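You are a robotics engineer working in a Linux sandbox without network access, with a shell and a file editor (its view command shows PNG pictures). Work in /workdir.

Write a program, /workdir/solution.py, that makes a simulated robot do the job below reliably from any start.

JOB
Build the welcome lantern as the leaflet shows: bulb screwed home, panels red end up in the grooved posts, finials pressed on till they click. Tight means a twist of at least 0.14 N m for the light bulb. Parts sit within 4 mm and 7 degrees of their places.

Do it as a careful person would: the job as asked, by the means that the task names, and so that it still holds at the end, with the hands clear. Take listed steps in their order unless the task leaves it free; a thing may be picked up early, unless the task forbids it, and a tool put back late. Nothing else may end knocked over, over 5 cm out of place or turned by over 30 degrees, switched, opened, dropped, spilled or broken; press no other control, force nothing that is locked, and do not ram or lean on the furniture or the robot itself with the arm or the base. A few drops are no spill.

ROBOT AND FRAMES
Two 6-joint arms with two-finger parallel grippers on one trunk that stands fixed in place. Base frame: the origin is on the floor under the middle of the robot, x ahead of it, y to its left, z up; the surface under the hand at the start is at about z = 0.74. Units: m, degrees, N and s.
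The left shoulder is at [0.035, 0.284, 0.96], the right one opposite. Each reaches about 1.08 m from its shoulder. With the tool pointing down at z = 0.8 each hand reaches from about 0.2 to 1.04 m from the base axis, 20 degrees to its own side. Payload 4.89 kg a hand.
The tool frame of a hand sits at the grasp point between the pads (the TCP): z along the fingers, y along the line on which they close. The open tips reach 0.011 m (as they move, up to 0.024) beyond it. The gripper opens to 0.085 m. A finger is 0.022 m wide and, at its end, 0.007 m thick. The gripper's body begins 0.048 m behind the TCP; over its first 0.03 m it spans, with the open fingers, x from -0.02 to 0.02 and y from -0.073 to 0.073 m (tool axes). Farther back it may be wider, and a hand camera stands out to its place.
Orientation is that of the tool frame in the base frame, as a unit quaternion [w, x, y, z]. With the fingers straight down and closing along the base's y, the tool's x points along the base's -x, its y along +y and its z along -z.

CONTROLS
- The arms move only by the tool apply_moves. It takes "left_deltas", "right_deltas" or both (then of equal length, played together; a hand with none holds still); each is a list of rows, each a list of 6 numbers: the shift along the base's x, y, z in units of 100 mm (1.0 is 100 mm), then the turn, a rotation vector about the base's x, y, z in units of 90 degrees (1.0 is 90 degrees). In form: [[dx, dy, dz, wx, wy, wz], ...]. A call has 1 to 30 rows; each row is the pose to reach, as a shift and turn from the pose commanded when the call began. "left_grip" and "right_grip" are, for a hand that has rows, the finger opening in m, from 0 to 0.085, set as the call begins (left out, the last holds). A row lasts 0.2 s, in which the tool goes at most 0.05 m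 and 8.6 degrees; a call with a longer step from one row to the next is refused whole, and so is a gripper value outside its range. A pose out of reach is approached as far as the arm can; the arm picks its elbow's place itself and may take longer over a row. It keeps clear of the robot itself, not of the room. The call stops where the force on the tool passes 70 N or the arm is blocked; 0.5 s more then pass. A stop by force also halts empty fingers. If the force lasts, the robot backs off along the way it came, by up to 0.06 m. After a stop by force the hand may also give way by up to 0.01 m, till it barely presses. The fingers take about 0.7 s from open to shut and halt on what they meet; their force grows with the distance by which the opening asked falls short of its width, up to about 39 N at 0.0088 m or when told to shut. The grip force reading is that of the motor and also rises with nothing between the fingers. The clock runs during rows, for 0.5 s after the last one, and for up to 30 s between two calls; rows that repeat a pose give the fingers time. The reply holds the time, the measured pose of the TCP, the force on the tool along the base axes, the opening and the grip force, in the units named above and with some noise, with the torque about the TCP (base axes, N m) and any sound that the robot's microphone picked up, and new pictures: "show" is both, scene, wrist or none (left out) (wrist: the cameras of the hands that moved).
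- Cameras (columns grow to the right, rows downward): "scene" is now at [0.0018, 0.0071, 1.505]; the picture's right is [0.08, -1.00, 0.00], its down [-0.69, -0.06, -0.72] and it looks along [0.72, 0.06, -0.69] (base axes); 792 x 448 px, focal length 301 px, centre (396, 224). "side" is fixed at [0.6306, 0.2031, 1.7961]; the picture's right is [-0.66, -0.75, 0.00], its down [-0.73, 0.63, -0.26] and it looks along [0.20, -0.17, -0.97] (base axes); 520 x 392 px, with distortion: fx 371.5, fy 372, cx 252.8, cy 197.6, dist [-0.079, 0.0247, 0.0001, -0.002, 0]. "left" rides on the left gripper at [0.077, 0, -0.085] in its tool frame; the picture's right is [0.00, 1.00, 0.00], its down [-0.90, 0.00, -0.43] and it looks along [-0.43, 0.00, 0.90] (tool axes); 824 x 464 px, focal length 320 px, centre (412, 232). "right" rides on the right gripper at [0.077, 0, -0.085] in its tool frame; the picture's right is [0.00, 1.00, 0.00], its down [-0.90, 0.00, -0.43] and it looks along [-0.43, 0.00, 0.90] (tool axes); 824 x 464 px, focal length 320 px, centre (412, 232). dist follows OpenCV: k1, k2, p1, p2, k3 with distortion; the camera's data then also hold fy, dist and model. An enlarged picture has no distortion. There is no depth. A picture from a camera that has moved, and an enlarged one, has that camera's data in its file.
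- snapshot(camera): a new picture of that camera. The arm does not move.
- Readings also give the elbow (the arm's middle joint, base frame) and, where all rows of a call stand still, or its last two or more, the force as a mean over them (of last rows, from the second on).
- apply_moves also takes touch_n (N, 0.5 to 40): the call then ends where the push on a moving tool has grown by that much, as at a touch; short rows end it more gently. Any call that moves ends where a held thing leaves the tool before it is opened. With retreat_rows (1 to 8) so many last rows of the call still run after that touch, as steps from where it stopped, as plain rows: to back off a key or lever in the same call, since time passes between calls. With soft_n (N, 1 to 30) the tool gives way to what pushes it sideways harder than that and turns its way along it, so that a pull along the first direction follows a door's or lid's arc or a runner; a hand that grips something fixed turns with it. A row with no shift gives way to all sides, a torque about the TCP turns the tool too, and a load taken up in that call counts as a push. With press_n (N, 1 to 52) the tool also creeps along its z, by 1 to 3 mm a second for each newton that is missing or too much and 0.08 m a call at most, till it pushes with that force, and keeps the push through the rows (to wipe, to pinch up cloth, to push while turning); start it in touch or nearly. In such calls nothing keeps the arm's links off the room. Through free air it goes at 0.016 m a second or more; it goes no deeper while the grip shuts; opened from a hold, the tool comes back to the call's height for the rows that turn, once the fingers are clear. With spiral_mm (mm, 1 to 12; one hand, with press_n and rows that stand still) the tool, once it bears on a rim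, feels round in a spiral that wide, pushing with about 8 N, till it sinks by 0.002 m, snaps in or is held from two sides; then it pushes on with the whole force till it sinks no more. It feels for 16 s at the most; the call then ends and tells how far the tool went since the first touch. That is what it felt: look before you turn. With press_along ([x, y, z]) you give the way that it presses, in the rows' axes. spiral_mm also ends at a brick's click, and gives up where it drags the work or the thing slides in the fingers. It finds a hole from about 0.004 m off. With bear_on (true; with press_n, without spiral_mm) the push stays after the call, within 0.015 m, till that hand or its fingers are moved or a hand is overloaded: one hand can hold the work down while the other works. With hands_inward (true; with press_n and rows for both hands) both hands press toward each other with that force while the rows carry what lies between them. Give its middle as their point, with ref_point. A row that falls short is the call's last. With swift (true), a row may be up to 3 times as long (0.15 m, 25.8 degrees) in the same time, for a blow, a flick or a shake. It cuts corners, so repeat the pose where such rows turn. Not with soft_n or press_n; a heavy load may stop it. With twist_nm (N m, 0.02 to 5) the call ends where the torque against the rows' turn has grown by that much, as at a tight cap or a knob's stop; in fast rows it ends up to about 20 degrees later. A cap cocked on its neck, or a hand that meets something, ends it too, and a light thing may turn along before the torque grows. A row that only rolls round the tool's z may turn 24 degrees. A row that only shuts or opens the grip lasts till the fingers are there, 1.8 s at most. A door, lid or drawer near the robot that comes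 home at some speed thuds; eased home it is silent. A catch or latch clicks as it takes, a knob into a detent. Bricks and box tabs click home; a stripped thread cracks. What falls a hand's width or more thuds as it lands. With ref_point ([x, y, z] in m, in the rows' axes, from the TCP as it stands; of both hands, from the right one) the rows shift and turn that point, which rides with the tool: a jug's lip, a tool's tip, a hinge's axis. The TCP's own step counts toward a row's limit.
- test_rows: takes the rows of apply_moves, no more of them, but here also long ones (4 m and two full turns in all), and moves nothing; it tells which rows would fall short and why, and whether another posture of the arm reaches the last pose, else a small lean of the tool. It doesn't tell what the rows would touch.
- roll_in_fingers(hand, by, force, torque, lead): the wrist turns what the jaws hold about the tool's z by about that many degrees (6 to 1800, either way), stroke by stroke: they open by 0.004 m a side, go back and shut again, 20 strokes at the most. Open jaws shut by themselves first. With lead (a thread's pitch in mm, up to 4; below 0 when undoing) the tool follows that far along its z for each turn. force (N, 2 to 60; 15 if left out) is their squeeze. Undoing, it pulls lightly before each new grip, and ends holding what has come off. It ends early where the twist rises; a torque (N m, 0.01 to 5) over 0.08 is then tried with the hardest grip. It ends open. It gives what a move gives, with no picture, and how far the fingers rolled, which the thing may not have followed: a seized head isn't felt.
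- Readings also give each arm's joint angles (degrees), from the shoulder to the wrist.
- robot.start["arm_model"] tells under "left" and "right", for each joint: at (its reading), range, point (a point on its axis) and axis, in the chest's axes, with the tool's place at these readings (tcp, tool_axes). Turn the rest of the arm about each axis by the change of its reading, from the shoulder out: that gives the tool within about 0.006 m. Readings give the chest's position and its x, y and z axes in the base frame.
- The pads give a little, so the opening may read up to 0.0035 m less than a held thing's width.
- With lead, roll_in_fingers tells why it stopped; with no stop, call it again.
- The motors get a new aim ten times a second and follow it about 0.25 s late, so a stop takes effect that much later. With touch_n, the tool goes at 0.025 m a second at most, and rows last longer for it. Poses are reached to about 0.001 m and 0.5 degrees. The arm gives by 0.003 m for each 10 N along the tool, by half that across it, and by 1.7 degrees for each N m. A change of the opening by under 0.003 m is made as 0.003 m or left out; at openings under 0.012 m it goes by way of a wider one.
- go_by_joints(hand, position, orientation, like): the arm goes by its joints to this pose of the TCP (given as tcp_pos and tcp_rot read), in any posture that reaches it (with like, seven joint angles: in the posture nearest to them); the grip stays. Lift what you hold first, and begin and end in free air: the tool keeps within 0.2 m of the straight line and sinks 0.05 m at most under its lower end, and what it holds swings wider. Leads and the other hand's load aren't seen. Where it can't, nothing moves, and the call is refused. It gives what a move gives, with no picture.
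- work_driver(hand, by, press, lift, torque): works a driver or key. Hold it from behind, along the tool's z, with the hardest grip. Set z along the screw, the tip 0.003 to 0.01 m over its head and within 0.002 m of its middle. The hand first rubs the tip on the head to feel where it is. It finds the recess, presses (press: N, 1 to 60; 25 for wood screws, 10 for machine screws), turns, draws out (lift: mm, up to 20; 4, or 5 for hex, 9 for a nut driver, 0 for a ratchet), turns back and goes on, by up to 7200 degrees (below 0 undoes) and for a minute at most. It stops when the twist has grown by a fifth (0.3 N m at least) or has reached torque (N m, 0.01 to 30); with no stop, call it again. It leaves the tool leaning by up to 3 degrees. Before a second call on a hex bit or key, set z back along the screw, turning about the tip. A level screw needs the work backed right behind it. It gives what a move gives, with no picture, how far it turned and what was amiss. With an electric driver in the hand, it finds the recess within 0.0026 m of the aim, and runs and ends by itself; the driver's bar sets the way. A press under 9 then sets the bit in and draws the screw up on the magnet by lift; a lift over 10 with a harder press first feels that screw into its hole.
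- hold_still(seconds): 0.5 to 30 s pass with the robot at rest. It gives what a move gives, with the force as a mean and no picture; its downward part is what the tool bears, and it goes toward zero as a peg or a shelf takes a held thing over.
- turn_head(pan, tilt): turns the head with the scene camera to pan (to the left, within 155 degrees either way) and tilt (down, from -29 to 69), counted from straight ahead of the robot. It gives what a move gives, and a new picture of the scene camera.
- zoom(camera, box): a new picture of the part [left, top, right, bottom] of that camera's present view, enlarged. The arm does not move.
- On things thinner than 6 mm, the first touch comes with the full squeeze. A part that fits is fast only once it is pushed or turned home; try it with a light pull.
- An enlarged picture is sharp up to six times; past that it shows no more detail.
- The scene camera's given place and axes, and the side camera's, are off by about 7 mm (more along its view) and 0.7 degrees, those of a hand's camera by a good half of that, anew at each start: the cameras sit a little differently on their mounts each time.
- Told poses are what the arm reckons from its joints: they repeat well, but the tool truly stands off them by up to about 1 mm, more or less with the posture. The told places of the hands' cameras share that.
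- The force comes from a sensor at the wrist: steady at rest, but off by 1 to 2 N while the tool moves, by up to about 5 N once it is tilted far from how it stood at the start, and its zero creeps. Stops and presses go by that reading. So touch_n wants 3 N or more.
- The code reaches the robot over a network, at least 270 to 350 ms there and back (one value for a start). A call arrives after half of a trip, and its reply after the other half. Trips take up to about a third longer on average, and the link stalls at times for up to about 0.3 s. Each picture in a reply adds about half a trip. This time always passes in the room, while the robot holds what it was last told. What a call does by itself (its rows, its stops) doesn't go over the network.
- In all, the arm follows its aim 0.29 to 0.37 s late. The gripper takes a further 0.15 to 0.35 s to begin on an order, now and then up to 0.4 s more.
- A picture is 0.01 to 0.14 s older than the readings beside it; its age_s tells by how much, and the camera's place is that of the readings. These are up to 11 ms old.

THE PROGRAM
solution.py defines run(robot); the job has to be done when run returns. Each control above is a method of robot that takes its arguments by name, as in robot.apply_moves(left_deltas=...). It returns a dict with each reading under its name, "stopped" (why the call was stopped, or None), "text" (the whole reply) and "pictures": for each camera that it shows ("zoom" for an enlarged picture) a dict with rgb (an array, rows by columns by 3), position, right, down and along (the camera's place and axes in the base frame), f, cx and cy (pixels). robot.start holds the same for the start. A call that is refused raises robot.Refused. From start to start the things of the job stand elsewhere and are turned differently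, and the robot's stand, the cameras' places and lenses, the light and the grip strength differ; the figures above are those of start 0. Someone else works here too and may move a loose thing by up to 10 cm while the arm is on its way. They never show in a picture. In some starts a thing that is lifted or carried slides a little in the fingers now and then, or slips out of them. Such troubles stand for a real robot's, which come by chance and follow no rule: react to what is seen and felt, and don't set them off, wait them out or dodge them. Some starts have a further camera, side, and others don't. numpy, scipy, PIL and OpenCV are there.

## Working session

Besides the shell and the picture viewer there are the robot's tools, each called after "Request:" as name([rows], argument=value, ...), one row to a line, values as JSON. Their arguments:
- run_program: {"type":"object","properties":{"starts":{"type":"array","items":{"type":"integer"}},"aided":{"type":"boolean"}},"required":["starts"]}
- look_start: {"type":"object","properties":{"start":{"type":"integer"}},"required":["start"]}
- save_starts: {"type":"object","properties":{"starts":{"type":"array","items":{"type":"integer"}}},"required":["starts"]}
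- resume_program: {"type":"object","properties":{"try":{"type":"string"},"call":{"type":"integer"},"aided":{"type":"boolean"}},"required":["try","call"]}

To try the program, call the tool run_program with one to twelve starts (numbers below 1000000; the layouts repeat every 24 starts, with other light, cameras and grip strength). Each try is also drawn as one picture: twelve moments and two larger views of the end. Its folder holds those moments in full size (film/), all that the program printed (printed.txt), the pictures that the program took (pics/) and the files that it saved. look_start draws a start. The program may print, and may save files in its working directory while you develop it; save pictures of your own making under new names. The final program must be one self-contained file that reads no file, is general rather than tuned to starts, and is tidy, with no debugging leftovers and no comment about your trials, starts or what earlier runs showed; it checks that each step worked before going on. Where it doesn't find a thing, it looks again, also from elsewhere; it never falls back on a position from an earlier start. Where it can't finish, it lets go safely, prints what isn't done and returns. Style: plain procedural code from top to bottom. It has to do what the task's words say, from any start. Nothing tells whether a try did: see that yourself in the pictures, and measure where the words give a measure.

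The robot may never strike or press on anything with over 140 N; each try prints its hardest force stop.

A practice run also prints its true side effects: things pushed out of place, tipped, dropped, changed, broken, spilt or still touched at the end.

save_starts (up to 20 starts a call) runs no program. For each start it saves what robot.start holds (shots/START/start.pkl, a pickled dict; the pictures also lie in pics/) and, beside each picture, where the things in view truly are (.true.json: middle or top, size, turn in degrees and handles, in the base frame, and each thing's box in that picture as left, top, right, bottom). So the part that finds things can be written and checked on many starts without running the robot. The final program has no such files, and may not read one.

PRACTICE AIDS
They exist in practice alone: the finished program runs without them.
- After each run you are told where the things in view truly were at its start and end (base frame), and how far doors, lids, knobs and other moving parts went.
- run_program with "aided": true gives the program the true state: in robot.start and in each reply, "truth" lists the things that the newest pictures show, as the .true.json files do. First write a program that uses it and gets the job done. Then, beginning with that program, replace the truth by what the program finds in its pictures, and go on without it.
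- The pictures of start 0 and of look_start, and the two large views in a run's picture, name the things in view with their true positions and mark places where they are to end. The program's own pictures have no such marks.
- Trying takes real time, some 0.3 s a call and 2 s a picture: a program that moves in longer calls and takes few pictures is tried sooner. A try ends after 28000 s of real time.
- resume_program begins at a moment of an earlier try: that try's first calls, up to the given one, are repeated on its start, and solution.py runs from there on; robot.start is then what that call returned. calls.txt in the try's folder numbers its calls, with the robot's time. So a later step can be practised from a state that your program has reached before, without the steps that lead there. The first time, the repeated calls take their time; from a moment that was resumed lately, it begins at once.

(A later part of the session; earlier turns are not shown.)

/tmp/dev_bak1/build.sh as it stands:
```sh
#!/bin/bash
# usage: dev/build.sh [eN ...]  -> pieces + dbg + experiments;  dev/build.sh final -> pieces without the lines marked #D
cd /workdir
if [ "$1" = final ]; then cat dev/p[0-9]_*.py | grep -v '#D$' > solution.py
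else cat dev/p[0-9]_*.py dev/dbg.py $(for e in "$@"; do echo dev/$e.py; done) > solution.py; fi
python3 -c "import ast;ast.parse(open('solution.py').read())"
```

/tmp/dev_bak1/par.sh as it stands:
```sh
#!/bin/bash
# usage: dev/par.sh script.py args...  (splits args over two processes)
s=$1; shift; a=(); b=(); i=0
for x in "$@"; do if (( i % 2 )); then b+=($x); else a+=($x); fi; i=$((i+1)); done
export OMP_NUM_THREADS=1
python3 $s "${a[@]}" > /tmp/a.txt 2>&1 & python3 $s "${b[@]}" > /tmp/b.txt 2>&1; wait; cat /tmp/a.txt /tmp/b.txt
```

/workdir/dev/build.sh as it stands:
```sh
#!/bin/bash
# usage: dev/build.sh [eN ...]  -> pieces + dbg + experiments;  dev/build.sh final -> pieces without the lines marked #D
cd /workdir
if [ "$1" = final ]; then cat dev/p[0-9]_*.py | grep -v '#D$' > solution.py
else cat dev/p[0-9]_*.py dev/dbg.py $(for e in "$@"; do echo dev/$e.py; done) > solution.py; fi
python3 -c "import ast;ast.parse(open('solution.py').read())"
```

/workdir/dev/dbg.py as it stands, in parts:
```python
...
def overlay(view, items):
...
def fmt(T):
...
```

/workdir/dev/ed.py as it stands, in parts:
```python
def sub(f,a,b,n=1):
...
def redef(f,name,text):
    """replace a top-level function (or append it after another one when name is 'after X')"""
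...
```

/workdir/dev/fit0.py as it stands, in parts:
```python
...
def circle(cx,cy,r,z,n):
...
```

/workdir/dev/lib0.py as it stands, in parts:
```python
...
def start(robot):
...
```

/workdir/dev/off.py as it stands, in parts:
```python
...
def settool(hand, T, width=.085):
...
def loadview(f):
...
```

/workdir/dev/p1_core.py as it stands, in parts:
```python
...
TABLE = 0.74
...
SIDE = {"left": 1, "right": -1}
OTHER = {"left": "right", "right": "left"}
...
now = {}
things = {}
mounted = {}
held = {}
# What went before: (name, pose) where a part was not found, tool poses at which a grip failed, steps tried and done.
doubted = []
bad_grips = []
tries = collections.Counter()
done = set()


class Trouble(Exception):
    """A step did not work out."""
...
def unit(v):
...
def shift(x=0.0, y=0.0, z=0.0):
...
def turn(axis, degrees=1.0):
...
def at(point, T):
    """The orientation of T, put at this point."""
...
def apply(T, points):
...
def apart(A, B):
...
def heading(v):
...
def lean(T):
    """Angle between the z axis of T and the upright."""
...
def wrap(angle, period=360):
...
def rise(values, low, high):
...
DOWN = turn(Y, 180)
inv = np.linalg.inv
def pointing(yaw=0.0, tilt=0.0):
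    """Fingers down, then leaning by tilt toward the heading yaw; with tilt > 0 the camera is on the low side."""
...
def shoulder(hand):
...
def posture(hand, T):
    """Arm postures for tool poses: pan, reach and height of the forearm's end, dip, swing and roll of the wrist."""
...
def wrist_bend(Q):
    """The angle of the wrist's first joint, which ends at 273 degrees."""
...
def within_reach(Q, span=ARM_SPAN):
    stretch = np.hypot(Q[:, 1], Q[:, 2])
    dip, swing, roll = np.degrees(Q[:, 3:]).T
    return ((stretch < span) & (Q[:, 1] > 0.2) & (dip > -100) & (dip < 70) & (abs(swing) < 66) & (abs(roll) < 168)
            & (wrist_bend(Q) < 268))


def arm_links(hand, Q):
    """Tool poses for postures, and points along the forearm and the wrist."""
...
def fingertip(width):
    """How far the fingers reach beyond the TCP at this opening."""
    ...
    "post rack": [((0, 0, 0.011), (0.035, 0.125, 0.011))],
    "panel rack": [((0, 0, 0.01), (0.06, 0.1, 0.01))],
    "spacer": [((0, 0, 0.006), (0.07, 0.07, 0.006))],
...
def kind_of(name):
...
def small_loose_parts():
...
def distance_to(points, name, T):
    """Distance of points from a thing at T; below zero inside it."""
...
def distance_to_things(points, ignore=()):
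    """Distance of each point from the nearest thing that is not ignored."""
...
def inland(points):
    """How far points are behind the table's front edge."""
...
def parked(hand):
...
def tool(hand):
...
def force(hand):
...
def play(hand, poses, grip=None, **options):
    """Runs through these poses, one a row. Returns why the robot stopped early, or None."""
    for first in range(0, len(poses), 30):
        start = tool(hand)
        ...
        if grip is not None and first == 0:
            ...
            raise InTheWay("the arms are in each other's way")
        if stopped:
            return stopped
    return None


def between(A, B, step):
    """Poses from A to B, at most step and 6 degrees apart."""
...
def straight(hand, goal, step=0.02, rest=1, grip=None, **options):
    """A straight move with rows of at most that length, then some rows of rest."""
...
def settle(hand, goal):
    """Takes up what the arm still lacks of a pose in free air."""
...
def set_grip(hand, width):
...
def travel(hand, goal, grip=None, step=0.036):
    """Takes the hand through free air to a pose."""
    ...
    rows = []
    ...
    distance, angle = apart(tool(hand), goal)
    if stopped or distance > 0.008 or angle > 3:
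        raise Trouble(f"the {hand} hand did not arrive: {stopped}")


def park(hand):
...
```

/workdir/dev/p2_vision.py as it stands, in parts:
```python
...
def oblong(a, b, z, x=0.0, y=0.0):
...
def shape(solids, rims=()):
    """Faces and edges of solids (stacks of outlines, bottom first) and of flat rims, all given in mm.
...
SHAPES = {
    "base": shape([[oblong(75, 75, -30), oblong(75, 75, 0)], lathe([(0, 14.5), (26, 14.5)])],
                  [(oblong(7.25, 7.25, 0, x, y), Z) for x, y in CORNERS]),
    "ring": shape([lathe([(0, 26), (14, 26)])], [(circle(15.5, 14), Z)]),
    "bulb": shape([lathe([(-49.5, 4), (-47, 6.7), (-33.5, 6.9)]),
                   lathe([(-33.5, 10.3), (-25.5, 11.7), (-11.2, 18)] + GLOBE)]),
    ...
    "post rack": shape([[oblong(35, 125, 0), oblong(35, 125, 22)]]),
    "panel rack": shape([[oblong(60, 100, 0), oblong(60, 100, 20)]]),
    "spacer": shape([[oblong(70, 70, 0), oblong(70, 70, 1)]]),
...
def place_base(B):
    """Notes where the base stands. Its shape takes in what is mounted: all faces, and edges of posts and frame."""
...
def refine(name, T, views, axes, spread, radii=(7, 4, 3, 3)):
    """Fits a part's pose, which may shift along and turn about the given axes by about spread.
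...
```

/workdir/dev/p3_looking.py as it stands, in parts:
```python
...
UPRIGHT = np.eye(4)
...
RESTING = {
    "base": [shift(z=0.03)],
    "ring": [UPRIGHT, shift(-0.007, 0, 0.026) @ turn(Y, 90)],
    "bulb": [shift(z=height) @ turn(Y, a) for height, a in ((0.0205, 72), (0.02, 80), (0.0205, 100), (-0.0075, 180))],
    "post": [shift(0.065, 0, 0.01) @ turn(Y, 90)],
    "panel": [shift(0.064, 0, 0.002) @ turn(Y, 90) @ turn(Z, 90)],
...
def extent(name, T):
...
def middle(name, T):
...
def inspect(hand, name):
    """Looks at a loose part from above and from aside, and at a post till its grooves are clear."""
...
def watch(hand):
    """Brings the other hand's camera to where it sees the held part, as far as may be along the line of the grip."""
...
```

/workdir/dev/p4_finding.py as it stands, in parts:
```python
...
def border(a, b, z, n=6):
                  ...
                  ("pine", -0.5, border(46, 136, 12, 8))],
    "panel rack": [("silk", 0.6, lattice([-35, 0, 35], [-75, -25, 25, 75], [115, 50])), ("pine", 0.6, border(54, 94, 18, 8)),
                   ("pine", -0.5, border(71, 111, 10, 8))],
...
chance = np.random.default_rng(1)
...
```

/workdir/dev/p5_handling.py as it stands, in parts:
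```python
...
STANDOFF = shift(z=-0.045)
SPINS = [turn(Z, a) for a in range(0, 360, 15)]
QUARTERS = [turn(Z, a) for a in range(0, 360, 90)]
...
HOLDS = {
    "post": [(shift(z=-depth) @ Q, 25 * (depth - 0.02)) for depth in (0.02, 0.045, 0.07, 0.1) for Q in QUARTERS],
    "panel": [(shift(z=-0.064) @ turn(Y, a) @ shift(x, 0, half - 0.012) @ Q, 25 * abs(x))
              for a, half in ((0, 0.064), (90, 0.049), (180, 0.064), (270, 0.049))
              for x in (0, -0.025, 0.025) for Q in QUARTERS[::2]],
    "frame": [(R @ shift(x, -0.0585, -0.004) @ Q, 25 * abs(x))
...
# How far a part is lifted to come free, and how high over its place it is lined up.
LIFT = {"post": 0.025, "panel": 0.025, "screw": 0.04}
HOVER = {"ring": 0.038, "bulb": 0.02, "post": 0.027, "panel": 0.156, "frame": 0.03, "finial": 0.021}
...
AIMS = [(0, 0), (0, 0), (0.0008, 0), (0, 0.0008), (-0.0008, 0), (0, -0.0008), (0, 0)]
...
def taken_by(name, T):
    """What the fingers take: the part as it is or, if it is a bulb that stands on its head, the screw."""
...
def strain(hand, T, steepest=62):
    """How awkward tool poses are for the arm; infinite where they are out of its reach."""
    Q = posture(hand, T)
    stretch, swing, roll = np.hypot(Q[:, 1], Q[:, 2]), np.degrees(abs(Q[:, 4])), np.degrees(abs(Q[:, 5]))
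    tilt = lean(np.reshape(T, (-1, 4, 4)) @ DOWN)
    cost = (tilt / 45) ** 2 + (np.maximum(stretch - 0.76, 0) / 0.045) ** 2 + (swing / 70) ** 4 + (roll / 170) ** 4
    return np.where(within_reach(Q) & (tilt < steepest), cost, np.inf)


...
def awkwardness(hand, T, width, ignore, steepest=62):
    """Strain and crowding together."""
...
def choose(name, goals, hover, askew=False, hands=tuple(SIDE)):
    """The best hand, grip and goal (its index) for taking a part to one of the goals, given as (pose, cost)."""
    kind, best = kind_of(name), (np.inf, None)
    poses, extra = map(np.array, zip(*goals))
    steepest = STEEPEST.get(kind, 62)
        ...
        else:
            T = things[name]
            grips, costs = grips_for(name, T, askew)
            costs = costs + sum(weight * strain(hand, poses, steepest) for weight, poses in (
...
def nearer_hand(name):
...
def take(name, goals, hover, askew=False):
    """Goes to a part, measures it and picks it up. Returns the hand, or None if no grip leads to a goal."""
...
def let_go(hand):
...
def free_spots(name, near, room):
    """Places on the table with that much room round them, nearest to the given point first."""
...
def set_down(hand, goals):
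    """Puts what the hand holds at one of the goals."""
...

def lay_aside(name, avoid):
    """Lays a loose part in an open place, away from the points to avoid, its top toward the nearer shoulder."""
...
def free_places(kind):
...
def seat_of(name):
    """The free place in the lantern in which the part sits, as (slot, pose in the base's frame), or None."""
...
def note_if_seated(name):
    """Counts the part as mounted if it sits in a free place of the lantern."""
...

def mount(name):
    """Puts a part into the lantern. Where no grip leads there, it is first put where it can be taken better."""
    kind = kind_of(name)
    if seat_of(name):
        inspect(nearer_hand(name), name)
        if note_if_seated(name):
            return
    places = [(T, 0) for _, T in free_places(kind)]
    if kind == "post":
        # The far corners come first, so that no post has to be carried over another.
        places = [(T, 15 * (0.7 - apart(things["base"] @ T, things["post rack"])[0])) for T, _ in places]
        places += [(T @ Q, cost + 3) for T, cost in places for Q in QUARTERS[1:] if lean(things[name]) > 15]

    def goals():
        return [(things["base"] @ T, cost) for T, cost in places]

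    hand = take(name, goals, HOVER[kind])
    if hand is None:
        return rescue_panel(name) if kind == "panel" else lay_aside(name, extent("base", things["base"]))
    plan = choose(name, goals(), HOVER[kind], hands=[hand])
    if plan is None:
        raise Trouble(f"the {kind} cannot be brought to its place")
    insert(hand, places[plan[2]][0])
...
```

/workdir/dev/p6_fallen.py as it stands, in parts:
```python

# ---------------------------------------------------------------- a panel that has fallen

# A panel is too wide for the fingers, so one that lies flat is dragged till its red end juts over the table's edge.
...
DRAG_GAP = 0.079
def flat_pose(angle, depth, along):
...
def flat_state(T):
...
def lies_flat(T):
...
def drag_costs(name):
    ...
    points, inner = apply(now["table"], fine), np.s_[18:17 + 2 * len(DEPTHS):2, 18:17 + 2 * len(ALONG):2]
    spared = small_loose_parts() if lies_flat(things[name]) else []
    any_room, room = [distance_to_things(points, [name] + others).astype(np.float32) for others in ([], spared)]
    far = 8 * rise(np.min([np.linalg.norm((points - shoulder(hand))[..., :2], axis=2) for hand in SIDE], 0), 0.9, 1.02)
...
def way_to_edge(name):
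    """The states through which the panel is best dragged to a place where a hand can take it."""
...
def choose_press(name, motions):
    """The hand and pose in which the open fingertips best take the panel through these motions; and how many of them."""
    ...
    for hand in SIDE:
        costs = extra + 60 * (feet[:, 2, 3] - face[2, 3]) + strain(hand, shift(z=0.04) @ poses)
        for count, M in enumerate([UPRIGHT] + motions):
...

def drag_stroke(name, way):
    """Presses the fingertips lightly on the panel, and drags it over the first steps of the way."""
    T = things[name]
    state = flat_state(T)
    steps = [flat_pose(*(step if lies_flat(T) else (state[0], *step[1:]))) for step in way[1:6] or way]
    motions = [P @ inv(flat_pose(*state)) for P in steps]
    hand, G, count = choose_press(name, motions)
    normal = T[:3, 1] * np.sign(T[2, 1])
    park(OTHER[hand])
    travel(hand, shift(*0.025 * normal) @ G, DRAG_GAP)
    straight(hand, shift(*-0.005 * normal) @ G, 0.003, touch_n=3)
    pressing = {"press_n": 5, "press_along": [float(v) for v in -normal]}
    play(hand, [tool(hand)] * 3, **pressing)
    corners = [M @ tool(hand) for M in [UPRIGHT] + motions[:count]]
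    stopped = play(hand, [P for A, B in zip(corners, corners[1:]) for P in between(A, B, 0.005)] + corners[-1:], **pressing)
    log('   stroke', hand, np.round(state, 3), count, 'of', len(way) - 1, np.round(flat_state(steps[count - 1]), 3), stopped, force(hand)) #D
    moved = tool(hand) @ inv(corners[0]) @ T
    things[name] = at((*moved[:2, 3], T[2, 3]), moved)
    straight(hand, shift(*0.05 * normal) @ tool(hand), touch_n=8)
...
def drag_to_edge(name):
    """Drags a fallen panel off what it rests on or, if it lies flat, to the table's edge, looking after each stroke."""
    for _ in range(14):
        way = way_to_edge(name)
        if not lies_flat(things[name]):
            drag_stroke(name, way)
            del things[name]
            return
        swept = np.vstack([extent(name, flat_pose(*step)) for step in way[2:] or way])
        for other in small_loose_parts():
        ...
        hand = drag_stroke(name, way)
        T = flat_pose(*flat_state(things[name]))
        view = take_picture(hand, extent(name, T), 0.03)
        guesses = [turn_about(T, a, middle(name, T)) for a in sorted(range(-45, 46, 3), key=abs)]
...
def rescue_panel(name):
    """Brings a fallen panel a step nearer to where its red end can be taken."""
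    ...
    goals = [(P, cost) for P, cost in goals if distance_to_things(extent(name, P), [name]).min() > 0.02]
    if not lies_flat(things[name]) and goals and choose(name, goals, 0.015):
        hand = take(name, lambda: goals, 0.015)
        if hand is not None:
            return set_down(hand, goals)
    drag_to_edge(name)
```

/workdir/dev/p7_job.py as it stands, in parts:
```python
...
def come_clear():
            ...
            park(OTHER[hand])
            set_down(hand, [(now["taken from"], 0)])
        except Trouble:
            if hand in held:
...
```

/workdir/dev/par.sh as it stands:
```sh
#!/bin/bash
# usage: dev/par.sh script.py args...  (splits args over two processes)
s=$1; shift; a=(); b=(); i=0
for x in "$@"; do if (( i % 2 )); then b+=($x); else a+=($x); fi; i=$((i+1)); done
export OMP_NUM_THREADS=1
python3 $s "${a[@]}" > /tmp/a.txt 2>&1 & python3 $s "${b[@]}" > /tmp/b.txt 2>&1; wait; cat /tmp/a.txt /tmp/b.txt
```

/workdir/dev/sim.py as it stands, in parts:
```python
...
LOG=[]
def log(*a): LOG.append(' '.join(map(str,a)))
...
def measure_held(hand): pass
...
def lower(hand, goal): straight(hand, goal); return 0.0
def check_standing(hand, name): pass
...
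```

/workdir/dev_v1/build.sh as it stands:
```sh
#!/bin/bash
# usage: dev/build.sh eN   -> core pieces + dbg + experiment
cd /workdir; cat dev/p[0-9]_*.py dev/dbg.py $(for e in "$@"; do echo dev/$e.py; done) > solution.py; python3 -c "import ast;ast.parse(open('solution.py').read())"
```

```bash
cd /workdir; cat > /tmp/d2.py <<'E'
exec(open('/workdir/dev/off.py').read())
def pose(p,yaw,ln,hd):
    best=None
    for r in np.arange(-180,180,.5):
        T=at(p,turn(Z,hd)@turn(Y,ln)@turn(Z,r))
        e=abs(wrap(heading(T[:3,0])-yaw))
        if best is None or e<best[0]: best=(e,T@DOWN)
    return best[1]
for a in (((0.780,-0.389,0.876),110,57,104),((0.775,-0.388,0.874),104,58,104)):
    T=pose(*a); Q=posture('right',T); U,L=arm_links('right',Q)
    print(np.degrees(Q[0,3:]).round(),np.linalg.norm(L[0]-apply(T,(0.081,0,-0.095)),axis=1).round(3))
# smallest distances among views that were reached
D=[]
for f in glob.glob('runs/02[45]_*/v*.pkl')[::1]:
    v=pickle.load(open(f,'rb')); T=v['tool']; Q=posture(v['hand'],T); L=arm_links(v['hand'],Q)[1]
    D.append((np.linalg.norm(L[0,:6]-apply(T,(0.081,0,-0.095)),axis=1).min().round(3),np.degrees(Q[0,3:]).round().tolist(),v['hand']))
D.sort(); print(D[:12],len(D))
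E
python3 /tmp/d2.py; grep -h "out of reach" runs/0{19,24,25}_*/log.txt | grep -v TROUBLE | grep -o "(row [0-9]*: [^;]*" | sed 's/row [0-9]*//' | sort | uniq -c; sed -n '/===== bulb/,/===== bulb fast/p' runs/025_start102/log.txt | cut -c1-200 | head -24;  sed -n '/SLIP panel/,/===== frame/p' runs/025_start103/log.txt | grep -v "cand\|finial\|still" | cut -c1-180
```

```text
[ -9. -56. 105.] [0.411 0.335 0.26  0.189 0.126 0.157 0.206 0.218 0.168]
[ -9. -58. 101.] [0.404 0.328 0.253 0.182 0.12  0.153 0.203 0.215 0.168]
[(np.float64(0.086), [-90.0, -42.0, 90.0], 'right'), (np.float64(0.091), [11.0, -51.0, 76.0], 'right'), (np.float64(0.094), [14.0, 43.0, -70.0], 'left'), (np.float64(0.098), [-90.0, 48.0, -90.0], 'left'), (np.float64(0.098), [6.0, -52.0, 83.0], 'right'), (np.float64(0.098), [7.0, -52.0, 82.0], 'right'), (np.float64(0.102), [17.0, 35.0, -62.0], 'left'), (np.float64(0.102), [32.0, 33.0, -41.0], 'left'), (np.float64(0.102), [32.0, 33.0, -41.0], 'left'), (np.float64(0.103), [-90.0, 46.0, -90.0], 'left'), (np.float64(0.103), [16.0, 35.0, -64.0], 'left'), (np.float64(0.103), [16.0, 35.0, -64.0], 'left')] 4694
      3 (: joint 3 at its end (1 is at the shoulder)
      9 (: the arm would meet the other arm
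      4 (: the arm would meet the robot's body
===== bulb 388.1
 29 t 400 examine bulb left (0.968 0.268 0.760) yaw -27 lean 72>-27 share 0.72 err [ 0  0 -6] yaw 15 tilt 100
 30 t 406 examine bulb left (0.968 0.268 0.760) yaw -27 lean 72>-27 share 0.64 err [ 0 -1 -6] yaw 15 tilt 100
 31 t 413 examine bulb left (0.969 0.268 0.760) yaw 152 lean 100>-28 share 0.77 err [0 0 1] yaw 15 tilt 100
 32 t 418 examine bulb left (0.968 0.268 0.760) yaw 152 lean 100>-28 share 0.66 err [0 0 1] yaw 15 tilt 100
 33 t 425 examine bulb left (0.969 0.268 0.760) yaw 152 lean 100>-28 share 0.75 err [0 0 1] yaw 15 tilt 100
   grip bulb left (0.967 0.269 0.772) yaw 152 lean 8>152 [0.0004 0.0989]
   touched [ 0.0007  0.0004 -0.0439] [-0.3 -0.1  1. ]
   closed on bulb 0.0612 0.0 [-0.3 -0.1  1. ] off [ 0.0007  0.0004 -0.0439]
TROUBLE bulb the fingers did not close on the bulb
STATE 163 445.1
===== bulb 445.1
 34 t 451 examine bulb left (0.969 0.268 0.760) yaw 152 lean 100>-28 share 0.76 err [0 0 1] yaw 15 tilt 100
 35 t 456 examine bulb left (0.968 0.268 0.760) yaw -36 lean 72>-36 share 0.69 err [ 1  1 -6] yaw 15 tilt 100
 36 t 462 examine bulb left (0.969 0.268 0.760) yaw 152 lean 100>-28 share 0.76 err [0 0 1] yaw 15 tilt 100
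 37 t 467 examine bulb left (0.968 0.268 0.760) yaw -36 lean 72>-36 share 0.69 err [ 1  1 -6] yaw 15 tilt 100
 38 t 474 examine bulb left (0.969 0.268 0.760) yaw -36 lean 72>-36 share 0.67 err [ 1  1 -6] yaw 15 tilt 100
   grip bulb left (0.967 0.269 0.772) yaw 144 lean 7>144 [0.0004 0.0576]
   closed on bulb 0.04 35.4 [ 0.4 -0.1  1.2] off [ 0.0001 -0.0002  0.0004]
   set down bulb (0.700 0.420 0.760) yaw -180 lean 72>-180 left -0.0002
===== bulb 508.3
 39 t 511 examine bulb left (0.712 0.420 0.760) yaw -168 lean 80>-168 share 0.46 err [-5 -2  1] yaw -19 tilt 72
 40 t 517 examine bulb left (0.717 0.423 0.760) yaw -171 lean 72>-171 share 0.73 err [0 0 0] yaw -19 tilt 72
 41 t 524 examine bulb left (0.717 0.423 0.761) yaw -173 lean 72>-171 share 0.74 err [0 0 1] yaw -19 tilt 72
SLIP panel 4 at (0.815 0.003 1.034) yaw -87 lean 1>74 after 6.8 s
TROUBLE panel 4 the panel slipped out of the fingers
(0.420 0.580 1.100) yaw -0 lean 0>-0 (0.814 -0.004 1.069) yaw 93 lean 6>-86       > ['right hand out of reach, approached as far as the arm can: row 5 (row 5: joint 3 at its end (1
STATE 403 1015.5
===== search 1015.5
  found panel 4 (0.728 -0.199 0.755) yaw 153 lean 93>-118 score 1.66 err [-1  0  1] yaw 153 tilt 93
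===== panel 4 1058.2
114 t1076 examine panel 4 right (0.729 -0.200 0.755) yaw 153 lean 93>-118 share 0.91 err [0 0 1] yaw 153 tilt 93
115 t1081 examine panel 4 right (0.729 -0.200 0.755) yaw 153 lean 93>-118 share 0.87 err [-1  0  1] yaw 153 tilt 93
   stroke right [-116.765    0.181   -0.143] 5 of 15 [-116.765    0.146   -0.2  ] None [ 0.1 -0.3  2.8]
===== search 1100.1
  found panel 4 (0.703 -0.231 0.742) yaw -30 lean 90>-120 score 1.74 err [-1  0  0] yaw 150 tilt 90
===== panel 4 1147.5
122 t1166 examine panel 4 right (0.703 -0.232 0.742) yaw -30 lean 90>-120 share 0.95 err [0 0 0] yaw 150 tilt 90
123 t1170 examine panel 4 right (0.703 -0.231 0.742) yaw -30 lean 90>-120 share 0.83 err [0 1 0] yaw 150 tilt 90
   stroke right [-119.745    0.157   -0.175] 5 of 10 [-1.20e+02  1.16e-01 -2.50e-01] None [-0.4  1.9  5.4]
124 t1189 dragged right (0.663 -0.300 0.742) yaw -30 lean 90>-120 share 0.88 err [0 0 0] yaw 150 tilt 90
   stroke right [-1.19995e+02  1.17000e-01 -2.45000e-01] 5 of 5 [-1.8e+02  2.6e-02 -2.9e-01] None [ 0.8 -0.2  2.6]
125 t1207 dragged right (0.561 -0.308 0.742) yaw -71 lean 90>-161 share 0.84 err [0 1 0] yaw 109 tilt 90
   stroke right [-1.60946e+02  4.30000e-02 -2.87000e-01] 1 of 1 [-1.8e+02  2.6e-02 -2.9e-01] None [1.8 0.4 4.7]
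126 t1220 dragged right (0.547 -0.297 0.742) yaw -83 lean 90>-173 share 0.85 err [ 0 -1  0] yaw 97 tilt 90
   stroke right [-1.73129e+02  3.20000e-02 -2.90000e-01] 1 of 1 [-1.8e+02  2.6e-02 -2.9e-01] None [0.9 0.2 4.4]
127 t1232 dragged right (0.541 -0.291 0.742) yaw -89 lean 90>-179 share 0.87 err [0 0 0] yaw 91 tilt 90
===== panel 4 1231.5
128 t1245 examine panel 4 left (0.540 -0.291 0.742) yaw -89 lean 90>-179 share 0.93 err [-1  0  0] yaw 91 tilt 90
129 t1250 examine panel 4 left (0.540 -0.291 0.742) yaw -89 lean 90>-179 share 0.77 err [-1  0  0] yaw 91 tilt 90
130 t1256 examine panel 4 left (0.540 -0.291 0.742) yaw -89 lean 90>-179 share 0.88 err [-1 -1  0] yaw 91 tilt 90
   grip panel 4 left (0.539 -0.288 0.742) yaw -104 lean 90>166 [0.0014 0.1413]
   closed on panel 4 0.0045 26.4 [ 0.8 -0.3 -4.3] off [0.0001 0.0004 0.0001]
134 t1282 held panel 4 right (0.761 0.018 1.055) yaw -72 lean 1>96 share 0.75 err [0 0 0] yaw 108 tilt 1
    in-hand [ 1.   0.3 -0.4] [ 0.1 -0.7 -0.6] base [-0.1 -0.6] cam [-0.5 -0.7  0.1] share 0.77
   lowered panel 4 left 0.0001 [ 1.  -0.1  0.3] side [-0.1  0.3  0.1]
135 t1305 seated panel 4 left (0.762 0.016 0.898) yaw -71 lean 1>110 share 0.63 err [ 0 -2  0] yaw 108 tilt 0
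136 t1305 seated panel 4 right (0.761 0.017 0.898) yaw -72 lean 0>-147 share 0.84 err [-1  0  0] yaw 108 tilt 0
===== frame 1304.9
```

```bash
cd /workdir; cat > /tmp/d3.py <<'E'
exec(open('/workdir/dev/off.py').read())
ims=[]
for run,ks,name,(a,b) in (('025_start99',(111,112,127,128),'panel rack',(60,100)),('025_start99',(102,103),'panel rack',(60,100)),('025_start100',(52,53,54),'post rack',(35,125)),('025_start100',(65,66,73,74),'post rack',(35,125))):
    vs=[loadview(glob.glob(f'runs/{run}/v{k:03d}_*.pkl')[0]) for k in ks]; T=vs[0]['around'][name]; r=[]
    for h in (18,20,22,24,26):
        SHAPES[name]=shape([[oblong(a,b,0),oblong(a,b,h)]])
        U,s=refine(name,T,vs,UPRIGHT,(.004,.004,0,0,0,3),(12,7,4,3,3)); r.append((round(s,2),h,U))
    print(name,[x[:2] for x in r]); s,h,U=max(r,key=lambda x:x[0]); SHAPES[name]=shape([[oblong(a,b,0),oblong(a,b,h)]])
    ims.append(cv2.resize(overlay(vs[1],[(name,U)]),(660,372)))
cv2.imwrite('/tmp/m.png',np.vstack([np.hstack(ims[i:i+2]) for i in (0,2)]))
E
python3 /tmp/d3.py
```

```text
panel rack [(np.float64(0.6), 18), (np.float64(0.65), 20), (np.float64(0.61), 22), (np.float64(0.89), 24), (np.float64(0.66), 26)]
panel rack [(np.float64(0.63), 18), (np.float64(0.71), 20), (np.float64(0.7), 22), (np.float64(0.92), 24), (np.float64(0.74), 26)]
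post rack [(np.float64(0.65), 18), (np.float64(0.84), 20), (np.float64(0.96), 22), (np.float64(0.79), 24), (np.float64(0.51), 26)]
post rack [(np.float64(0.62), 18), (np.float64(0.9), 20), (np.float64(0.95), 22), (np.float64(0.72), 24), (np.float64(0.57), 26)]
```

View /tmp/m.png

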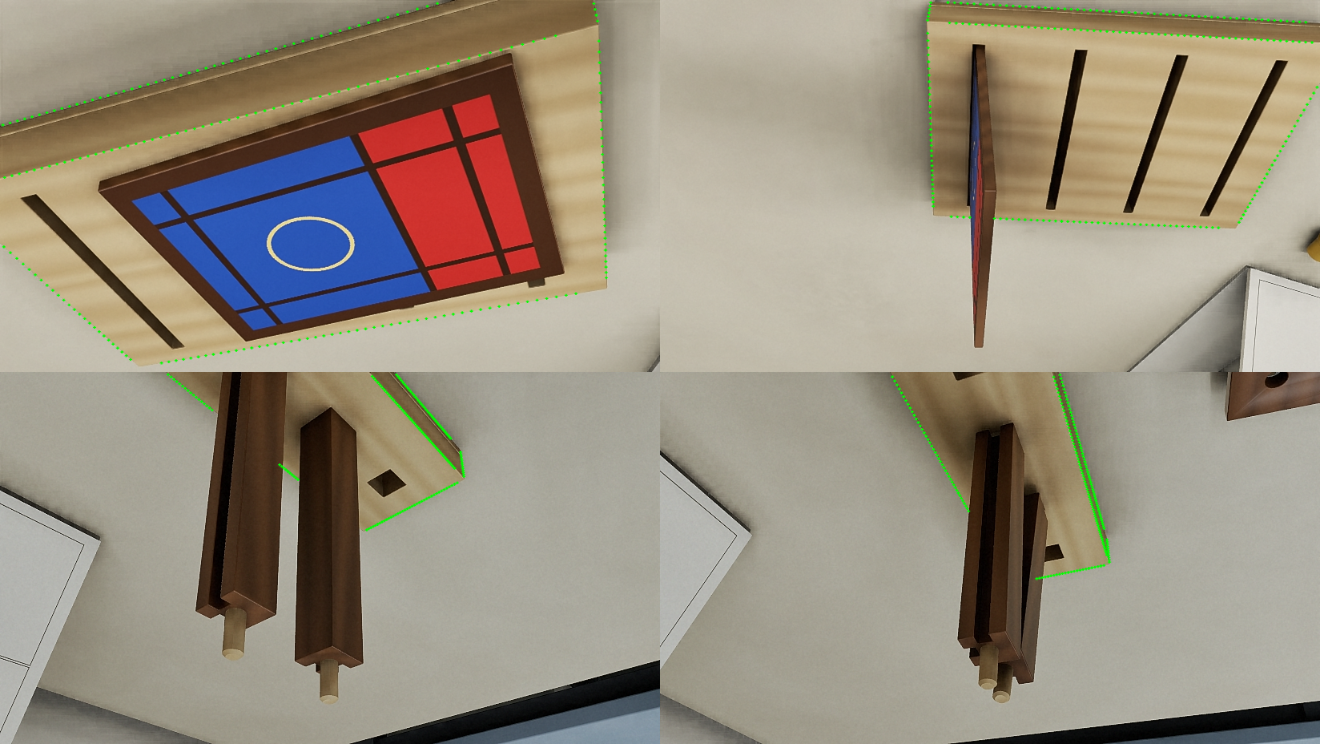

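```bash
cd /workdir; cp -r dev /tmp/dev_bak2; python3 - <<'E'
exec(open('dev/ed.py').read())
# rack height
sub('p1','"panel rack": [((0, 0, 0.01), (0.06, 0.1, 0.01))]','"panel rack": [((0, 0, 0.012), (0.06, 0.1, 0.012))]')
sub('p2','oblong(60, 100, 20)','oblong(60, 100, 24)')
sub('p4','border(54, 94, 18, 8)','border(54, 94, 22, 8)')
sub('p5','LIFT = {"post": 0.025, "panel": 0.025,','LIFT = {"post": 0.025, "panel": 0.03,')
# postures that the robot would not take
sub('p1','''# What went before: (name, pose) where a part was not found, tool poses at which a grip failed, steps tried and done.
doubted = []
bad_grips = []
''','''# What went before: (name, pose) where a part was not found, tool poses at which a grip failed,
# postures that the robot would not take, and the steps tried and done.
doubted = []
bad_grips = []
barred = []
''')
sub('p1','''    return ((stretch < span) & (Q[:, 1] > 0.2) & (dip > -100) & (dip < 70) & (abs(swing) < 66) & (abs(roll) < 168)
            & (wrist_bend(Q) < 268))''','''    allowed = np.all([(abs(Q - q) > (0.1, 0.05, 0.05, 0.15, 0.1, 0.3)).any(1) for q in barred], 0)
    return ((stretch < span) & (Q[:, 1] > 0.2) & (dip > -100) & (dip < 70) & (abs(swing) < 66) & (abs(roll) < 168)
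            & (wrist_bend(Q) < 268) & allowed)''')
sub('p1','''    if stopped or distance > 0.008 or angle > 3:
        raise Trouble(f"the {hand} hand did not arrive: {stopped}")''','''    if stopped:
        raise Trouble(f"the {hand} hand did not arrive: {stopped}")
    if distance > 0.008 or angle > 3:
        if apart(goal, parked(hand))[0] > 0.1:
            barred.append(posture(hand, goal)[0])
        raise Trouble(f"the {hand} hand fell short of its goal")''')
sub('p5','''    cost = (tilt / 45) ** 2 + (np.maximum(stretch - 0.76, 0) / 0.045) ** 2 + (swing / 70) ** 4 + (roll / 170) ** 4
''','''    cost = (tilt / 45) ** 2 + (np.maximum(stretch - 0.76, 0) / 0.045) ** 2 + (swing / 70) ** 4 + (roll / 170) ** 4
    cost += 2 * rise(SIDE[hand] * swing, 50, 56)
''')
sub('p5','''np.degrees(abs(Q[:, 4])), np.degrees(abs(Q[:, 5]))''','''np.degrees(Q[:, 4]), np.degrees(Q[:, 5])''')
redef('p5','lay_aside','''
def open_places(name, rest, avoid):
    """Goals at which a part rests in the open, away from the points to avoid, its top toward the nearer shoulder."""
    kind, goals = kind_of(name), []
    rolls = QUARTERS[::2] if lean(rest) == 0 or kind == "panel" else QUARTERS if kind == "post" else SPINS
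    for hand in SIDE:
        spots = free_spots(name, np.array([0.7, 0.3 * SIDE[hand]]), 0.1 if kind in HOLDS else 0.06)
        for spot in itertools.islice((p for p in spots if np.linalg.norm(avoid - p, axis=1).min() > 0.06), 1):
            facing = heading(shoulder(hand) - spot)
            goals += [(shift(*spot) @ turn(Z, facing + a) @ rest @ S, bool(lean(rest)) * (a / 35) ** 2)
                      for a in range(-90, 91, 15) for S in rolls]
    return goals


def lay_aside(name, avoid):
    """Lays a loose part in the open or, if it cannot be taken, pushes it toward there."""
    kind, T = kind_of(name), things[name]
    rest = RESTING[kind][int(taken_by(name, T) in ("frame", "screw") or kind == "finial" and lean(T) < 30)]
    goals = open_places(name, rest, avoid)
    hand = take(name, lambda: goals, 0.015, askew=True)
    if hand is None:
        shove(name)
    else:
        set_down(hand, goals)


def put_back(hand):
    """Puts a held part where it came from, or in the open. A post does not go back into its narrow hole."""
    name = held[hand][0]
    kind, lantern = kind_of(name), extent("base", now["base was"])
    standing = shift(z=-extent(name, UPRIGHT)[:, 2].min())
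    goals = [(P, cost + 10) for P, cost in open_places(name, standing, lantern)]
    if lean(RESTING[kind][0]):
        goals += [(P, cost + 3) for P, cost in open_places(name, RESTING[kind][0], lantern)]
    set_down(hand, goals + [(now["taken from"], 0)] * (kind != "post"))
''')
sub('p5','''    kind, best = kind_of(name), (np.inf, None)
    poses, extra''','''    if not goals:
        return None
    kind, best = kind_of(name), (np.inf, None)
    poses, extra''')
redef('p5','insert','''
def bring_over(hand, places):
    """Brings the held part over the place, of those given as (pose, cost), that suits its seat in the fingers best."""
    name, grip = held[hand]
    kind = kind_of(name)
    park(OTHER[hand])
    goals = [(things["base"] @ T, cost) for T, cost in places]
    stay = [np.dot(apart(shift(z=HOVER[kind]) @ P, tool(hand) @ grip), (1, 0.001)) < 0.06 for P, _ in goals]
    plan = choose(name, [(P, cost - 2 * close) for (P, cost), close in zip(goals, stay)], HOVER[kind], hands=[hand])
    if plan is None:
        raise Trouble(f"the {kind} cannot be brought to its place")
    travel(hand, shift(z=HOVER[kind]) @ goals[plan[2]][0] @ inv(grip))
    return places[plan[2]][0]


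def insert(hand, places):
    """Brings the held part to one of these places in the lantern and lets it go there."""
    name = held[hand][0]
    kind = kind_of(name)
    above = shift(z=HOVER[kind])
    place = bring_over(hand, places)
    for x, y in AIMS:
        for moves in range(3):
            if apart(tool(OTHER[hand]), parked(OTHER[hand]))[0] < 0.02:
                watch(hand)
            measure_held(hand)
            aim = shift(x, y) @ things["base"] @ place @ inv(held[hand][1])
            distance, angle = apart(tool(hand), above @ aim)
            if distance < 0.005 and angle < 3 * (1 + moves):
                break
            place = bring_over(hand, places)
        else:
            continue
        for _ in range(2):
            try:
                straight(hand, above @ aim, 0.005)
                settle(hand, above @ aim)
                left = lower(hand, aim)
                break
            except InTheWay:
                straight(hand, above @ aim, 0.005)
                park(OTHER[hand])
                left = 1
        log('   lowered', name, 'left', round(left, 4), force(hand), 'side', ((tool(hand)[:3, 3] - aim[:3, 3]) * 1000).round(1)) #D
        if left < (0.006 if kind == "finial" else 0.003):
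            let_go(hand)
            return
        straight(hand, above @ aim, 0.005)
    raise Trouble(f"the {kind} does not go into its place")
''')
redef('p5','mount','''
def mount(name):
    """Puts a part into the lantern. Where no grip leads there, it is first put where it can be taken better."""
    kind = kind_of(name)
    if seat_of(name):
        inspect(nearer_hand(name), name)
        if note_if_seated(name):
            return
    places, stopgaps = [(T, 0) for _, T in free_places(kind)], []
    if kind == "post":
        # The far corners come first, so that no post has to be carried over another.
        places = [(T, 15 * (0.7 - apart(things["base"] @ T, things["post rack"])[0])) for T, _ in places]
        # If need be a post goes in with its grooves wrong, to be taken anew and turned.
        stopgaps = [(T @ Q, cost + 4) for T, cost in places for Q in QUARTERS[1:]]
    aims = places + stopgaps * int(lean(things[name]) > 15)
    hand = take(name, lambda: [(things["base"] @ T, cost) for T, cost in aims], HOVER[kind])
    if hand is None:
        return rescue_panel(name) if kind == "panel" else lay_aside(name, extent("base", things["base"]))
    insert(hand, places + stopgaps)
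    check_standing(hand, name)
    note_if_seated(name)
''')
sub('p7','''            set_down(hand, [(now["taken from"], 0)])
''','''            put_back(hand)
''')
# shove
sub('p6','''# ---------------------------------------------------------------- a panel that has fallen
''','''# ---------------------------------------------------------------- parts that no grip reaches

def strokes(name):
    """Ways to push a part toward the open, as (cost, first and last place of the fingertips)."""
    T = things[name]
    skin, centre = extent(name, T), middle(name, T) * [1, 1, 0]
    shadow = skin * [1, 1, 0] + (TABLE + 0.003) * Z
    tips = np.vstack([circle(0.012, z, n=8) for z in (0, 0.02, 0.04)])
    backs, lengths = np.arange(0, 0.11, 0.002), np.arange(0.02, 0.19, 0.01)
    sunk = min(distance_to_things(skin, [name]).min(), 0) - 0.002
    for direction in circle(1, 0):
        moves = lengths[:, None, None] * direction
        ends = centre + moves[:, 0]
        free = np.logical_and.accumulate(distance_to_things(skin + moves, [name]).min(1) > sunk)
        reach = np.min([np.linalg.norm((ends - shoulder(hand))[:, :2], axis=1) for hand in SIDE], 0)
        room = distance_to_things(shadow + moves, [name]).min(1)
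        costs = (10 * lengths + 3 * rise(-room, -0.035, 0) + 2 * (room < 0.003) + 30 * np.maximum(reach - 0.8, 0)
                 + 20 * rise(-inland(ends), -0.09, -0.02) + 0.3 * tries["shove " + name] * chance.random())
        for height in np.arange(TABLE + 0.0015, skin[:, 2].max() - 0.0015, 0.002):
            trail = centre + height * Z - backs[:, None] * direction
            met = distance_to(trail[:, None] + np.arange(0.0015, 0.02, 0.002)[:, None] * Z, name, T).min(1) < 0.0003
            if not met.any():
                continue
            way = trail[met][-1] + np.r_[-0.02, -0.01, 0, lengths - 0.008][:, None] * direction
            clear = np.logical_and.accumulate(distance_to_things(way[:, None] + tips, [name]).min(1) > 0.001)[3:]
            if (free & clear).any():
                k = np.where(free & clear, costs, np.inf).argmin()
                yield costs[k], way[0], way[k + 3]
            if (clear >= free).all():
                break


def shove(name):
    """Pushes a part with the shut fingertips off what it leans on, out of a corner, or nearer."""
    turns = np.array([shift(z=0.011 * abs(np.sin(np.radians(tilt)))) @ pointing(yaw, tilt) @ shift(z=-fingertip(0))
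                      for yaw in range(0, 360, 15) for tilt in range(-60, 61, 15)])
    best = (np.inf, None)
    for (cost, first, last), hand in itertools.product(sorted(strokes(name), key=lambda stroke: stroke[0]), SIDE):
        poses = shift(*first) @ turns
        costs = cost + awkwardness(hand, poses, 0, []) / 4 + strain(hand, poses @ STANDOFF) / 20
        for point in np.linspace(first, last, 7)[1:]:
            left = costs < best[0]
            costs[left] += awkwardness(hand, shift(*point) @ turns[left], 0, [name]) / 24
        if costs.min() < best[0]:
            best = (costs.min(), (hand, poses[costs.argmin()], last - first))
    if best[1] is None:
        raise Trouble(f"the {kind_of(name)} is out of reach")
    hand, G, motion = best[1]
    tries["shove " + name] += 1
    park(OTHER[hand])
    travel(hand, G @ STANDOFF, 0)
    set_grip(hand, 0)
    T = things.pop(name)
    if straight(hand, G, 0.004, touch_n=4):
        G = shift(z=0.001) @ tool(hand)
    settle(hand, G)
    stopped = straight(hand, shift(*motion) @ G, 0.005, touch_n=7)
    log('   shove', name, hand, fmt(G @ DOWN), motion.round(3), 'went', (tool(hand) - G)[:3, 3].round(3), stopped, force(hand)); now['shoved'] = (name, T, motion) #D
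    straight(hand, shift(*-0.004 * unit(motion)) @ tool(hand) @ STANDOFF, 0.008, touch_n=10)

''')
sub('p6','''    spared = small_loose_parts() if lies_flat(things[name]) else []
    any_room, room = [distance_to_things(points, [name] + others).astype(np.float32) for others in ([], spared)]''','''    any_room, room = [distance_to_things(points, [name] + others).astype(np.float32) for others in ([], small_loose_parts())]''')
sub('p6','''costs = extra + 60 * (feet[:, 2, 3] - face[2, 3]) + strain''','''costs = extra + strain''')
redef('p6','drag_stroke','''
def drag_stroke(name, way):
    """Presses the fingertips lightly on the panel, and drags it over the first steps of the way."""
    T = things[name]
    motions = [flat_pose(*step) @ inv(T) for step in way[1:6] or way]
    hand, G, count = choose_press(name, motions)
    park(OTHER[hand])
    travel(hand, shift(z=0.025) @ G, DRAG_GAP)
    straight(hand, shift(z=-0.005) @ G, 0.003, touch_n=3)
    pressing = {"press_n": 5, "press_along": [0, 0, -1]}
    play(hand, [tool(hand)] * 3, **pressing)
    corners = [M @ tool(hand) for M in [UPRIGHT] + motions[:count]]
    play(hand, [P for A, B in zip(corners, corners[1:]) for P in between(A, B, 0.005)] + corners[-1:], **pressing)
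    log('   stroke', hand, np.round(flat_state(T), 3).tolist(), count, 'of', len(way) - 1, np.round(flat_state(motions[count - 1] @ T), 3).tolist(), force(hand)) #D
    things[name] = flat_pose(*flat_state(tool(hand) @ inv(corners[0]) @ T))
    straight(hand, shift(z=0.05) @ tool(hand), touch_n=8)
    return hand
''')
sub('p6','''    """Drags a fallen panel off what it rests on or, if it lies flat, to the table's edge, looking after each stroke."""
    for _ in range(14):
        way = way_to_edge(name)
        if not lies_flat(things[name]):
            drag_stroke(name, way)
            del things[name]
            return
''','''    """Drags a flat panel to the table's edge, looking after each stroke."""
    things[name] = flat_pose(*flat_state(things[name]))
    for _ in range(14):
        way = way_to_edge(name)
''')
sub('p6','''        T = flat_pose(*flat_state(things[name]))
        view''','''        T = things[name]
        view''')
sub('p6','''    if not lies_flat(things[name]) and goals and choose(name, goals, 0.015):
        hand = take(name, lambda: goals, 0.015)
        if hand is not None:
            return set_down(hand, goals)
    drag_to_edge(name)''','''    if lies_flat(things[name]):
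        drag_to_edge(name)
    elif choose(name, goals, 0.015) and (hand := take(name, lambda: goals, 0.015)):
        set_down(hand, goals)
    else:
        shove(name)''')
E
dev/build.sh; cat > dev/t25.py <<'E'
# planning only: what would be done from a saved state; args run:state:name
__name__='x'; exec(open('/workdir/dev/sim.py').read())
for a in sys.argv[1:]:
    run,k,name=a.split(':'); v=loadview(glob.glob(f'runs/{run}/v{int(k):03d}_*.pkl')[0])
    s=pickle.load(open(sorted(glob.glob(f'runs/{run}/state_*.pkl'))[-1],'rb'))
    things.clear(); mounted.clear(); things.update(v['around']); mounted.update(s['mounted']); now.update(s['now']); place_base(things['base']); LOG.clear()
    for h in SIDE: settool(h,parked(h))
    t0=time.time(); print(fmt(things[name]))
    try: shove(name)
    except Trouble as e: print(e)
    print(LOG[-1:], '%.1fs'%(time.time()-t0))
E
python3 dev/t25.py "025_start99:112:panel 4" "025_start99:152:panel 4" "025_start105:83:bulb"
```

```text
(0.920 -0.243 0.766) yaw -168 lean 90>102
['   shove panel 4 right (0.992 -0.289 0.792) yaw 15 lean 15>-165 [-0.156 -0.042  0.   ] went [-0.156 -0.042  0.   ] None [0. 0. 0.]'] 0.6s
(0.849 -0.250 0.759) yaw -172 lean 90>98
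['   shove panel 4 right (0.918 -0.315 0.792) yaw 15 lean 15>-165 [-0.072  0.     0.   ] went [-0.072  0.     0.   ] None [0. 0. 0.]'] 0.5s
(0.689 0.089 0.761) yaw 166 lean 72>173
['   shove bulb left (0.730 0.079 0.798) yaw 75 lean 30>75 [-0.036  0.021  0.   ] went [-0.036  0.021  0.   ] None [0. 0. 0.]'] 0.7s
```

```bash
cd /workdir; for s in 72 76 79 82; do echo "## $s"; grep -h "DROPPED\|^STATE\|SLIP" runs/024_start$s/log.txt | head -8 | cut -c1-100; done; time dev/par.sh dev/sim.py 0 1 2 3 4 5 6:1 7:1 8:2 9:2
```

```text
## 72
DROPPED bulb at (0.694 0.410 0.791) yaw -168 lean 73>-173
STATE 118 314.9
STATE 139 384.1
STATE 158 443.2
STATE 179 510.5
STATE 200 577.7
STATE 219 637.3
STATE 254 756.1
## 76
DROPPED ring at (0.700 -0.211 0.816) yaw -48 lean 0>-8
STATE 97 261.3
DROPPED bulb at (0.833 0.011 0.913) yaw -55 lean 52>-116
STATE 161 431.8
DROPPED post 4 at (0.800 -0.050 0.964) yaw 134 lean 3>-15
STATE 353 988.0
DROPPED panel 2 at (0.851 -0.275 1.064) yaw 171 lean 2>81
STATE 500 1336.5
## 79
DROPPED bulb at (0.669 0.069 0.788) yaw 92 lean 72>89
STATE 60 192.2
STATE 81 267.0
STATE 102 339.2
STATE 123 414.4
STATE 144 489.4
STATE 196 624.8
STATE 231 746.4
## 82
DROPPED bulb at (0.975 0.037 0.787) yaw -146 lean 72>-162
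STATE 128 319.3
STATE 149 391.4
STATE 170 462.7
STATE 191 535.3
STATE 212 608.0
STATE 233 680.2
STATE 254 753.7
0 ok aside ['base', 'bulb', 'finial 2'] unreach 0 14s
2 ok aside ['finial 4', 'base', 'finial 1'] unreach 0 13s
4 ok aside ['finial 1', 'base', 'finial 4'] unreach 0 14s
6:1 ok aside ['bulb', 'finial 3', 'finial 4', 'base', 'finial 1'] unreach 0 16s
8:2 ok aside ['bulb', 'base'] unreach 0 12s
1 ok aside ['ring', 'bulb', 'base', 'finial 4'] unreach 0 15s
3 ok aside ['ring', 'base', 'bulb', 'finial 4'] unreach 0 14s
5 ok aside ['finial 3', 'base'] unreach 0 12s
7:1 ok aside ['finial 4', 'base', 'finial 1'] unreach 0 13s
9:2 ok aside ['bulb', 'finial 2', 'base'] unreach 0 13s
real	1m8.414s
user	2m12.922s
sys	0m1.233s
```

```bash
cd /workdir; cat > dev/e16.py <<'E'
# resume from one of these states (picked by the robot's time) and stop when the next kind comes up
STATES = ['024_start76/state_500', '024_start72/state_118', '024_start79/state_60', '024_start82/state_128', '025_start105/state_236']
_run, _next_step = run, next_step
def run(robot):
    global RESUME
    RESUME = min((f'/workdir/runs/{s}.pkl' for s in STATES), key=lambda p: abs(pickle.load(open(p, 'rb'))['t'] - robot.start['t']))
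    log('RESUME', RESUME, robot.start['t']); _run(robot)
def next_step(last):
    kind = now.setdefault('until', now.get('turn')); step = _next_step(last)
    return step if now.get('turn') == kind else None
E
dev/build.sh e16
```

```text
(no output)
```

Request:
resume_program(try="024_start76", call=500, aided=true)

```text
start 76: the program ran to its end; ended at 1898 s after 210 calls; force stops 0; side effects: none; picture: runs/026_start76/film.png
truly, at the start (base frame, m): lantern base middle [0.814, -0.089, 0.768], turned -73.0 degrees; brass ring middle [0.677, -0.294, 0.747], turned 33.0 degrees; grooved post middle [0.862, 0.286, 0.828], turned -90.0 degrees; silk panel middle [0.943, -0.307, 0.809], turned -22.0 degrees; grooved post middle [0.862, 0.236, 0.828], turned 0.0 degrees; silk panel middle [0.924, -0.354, 0.809], turned -22.0 degrees; grooved post middle [0.862, 0.186, 0.828], turned -90.0 degrees; silk panel middle [0.905, -0.4, 0.809], turned -22.0 degrees; grooved post middle [0.862, 0.136, 0.828], turned 90.0 degrees; silk panel middle [0.888, -0.441, 0.809], turned -22.0 degrees; top frame middle [0.672, 0.142, 0.758], turned -95.0 degrees; light bulb middle [0.981, 0.132, 0.756], turned -16.0 degrees; brass finial middle [0.745, -0.231, 0.749], turned -61.0 degrees; brass finial middle [0.666, -0.068, 0.749], turned -42.0 degrees; brass finial middle [0.69, -0.236, 0.752], turned -91.0 degrees; brass finial middle [0.632, -0.448, 0.749], turned 174.0 degrees
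truly, at the end (base frame, m): lantern base middle [0.71, -0.059, 0.768], turned -74.0 degrees; brass ring middle [0.71, -0.059, 0.777], turned -32.0 degrees; grooved post middle [0.642, -0.021, 0.836], turned -74.0 degrees; silk panel middle [0.764, -0.043, 0.834], turned 106.0 degrees; grooved post middle [0.672, -0.127, 0.836], turned 16.0 degrees; silk panel middle [0.726, -0.111, 0.834], turned 17.0 degrees; grooved post middle [0.778, -0.096, 0.836], turned 106.0 degrees; silk panel middle [0.657, -0.073, 0.834], turned 106.0 degrees; grooved post middle [0.747, 0.009, 0.836], turned -164.0 degrees; silk panel middle [0.695, -0.006, 0.834], turned -164.0 degrees; top frame middle [0.672, 0.142, 0.758], turned -95.0 degrees; light bulb middle [0.71, -0.059, 0.815], turned 138.0 degrees; brass finial middle [0.745, -0.231, 0.749], turned -61.0 degrees; brass finial middle [0.75, -0.429, 0.749], turned -71.0 degrees; brass finial middle [0.69, -0.236, 0.752], turned -91.0 degrees; brass finial middle [0.632, -0.448, 0.749], turned 174.0 degrees
Not done: frame, finial 1, finial 2, finial 3, finial 4
```

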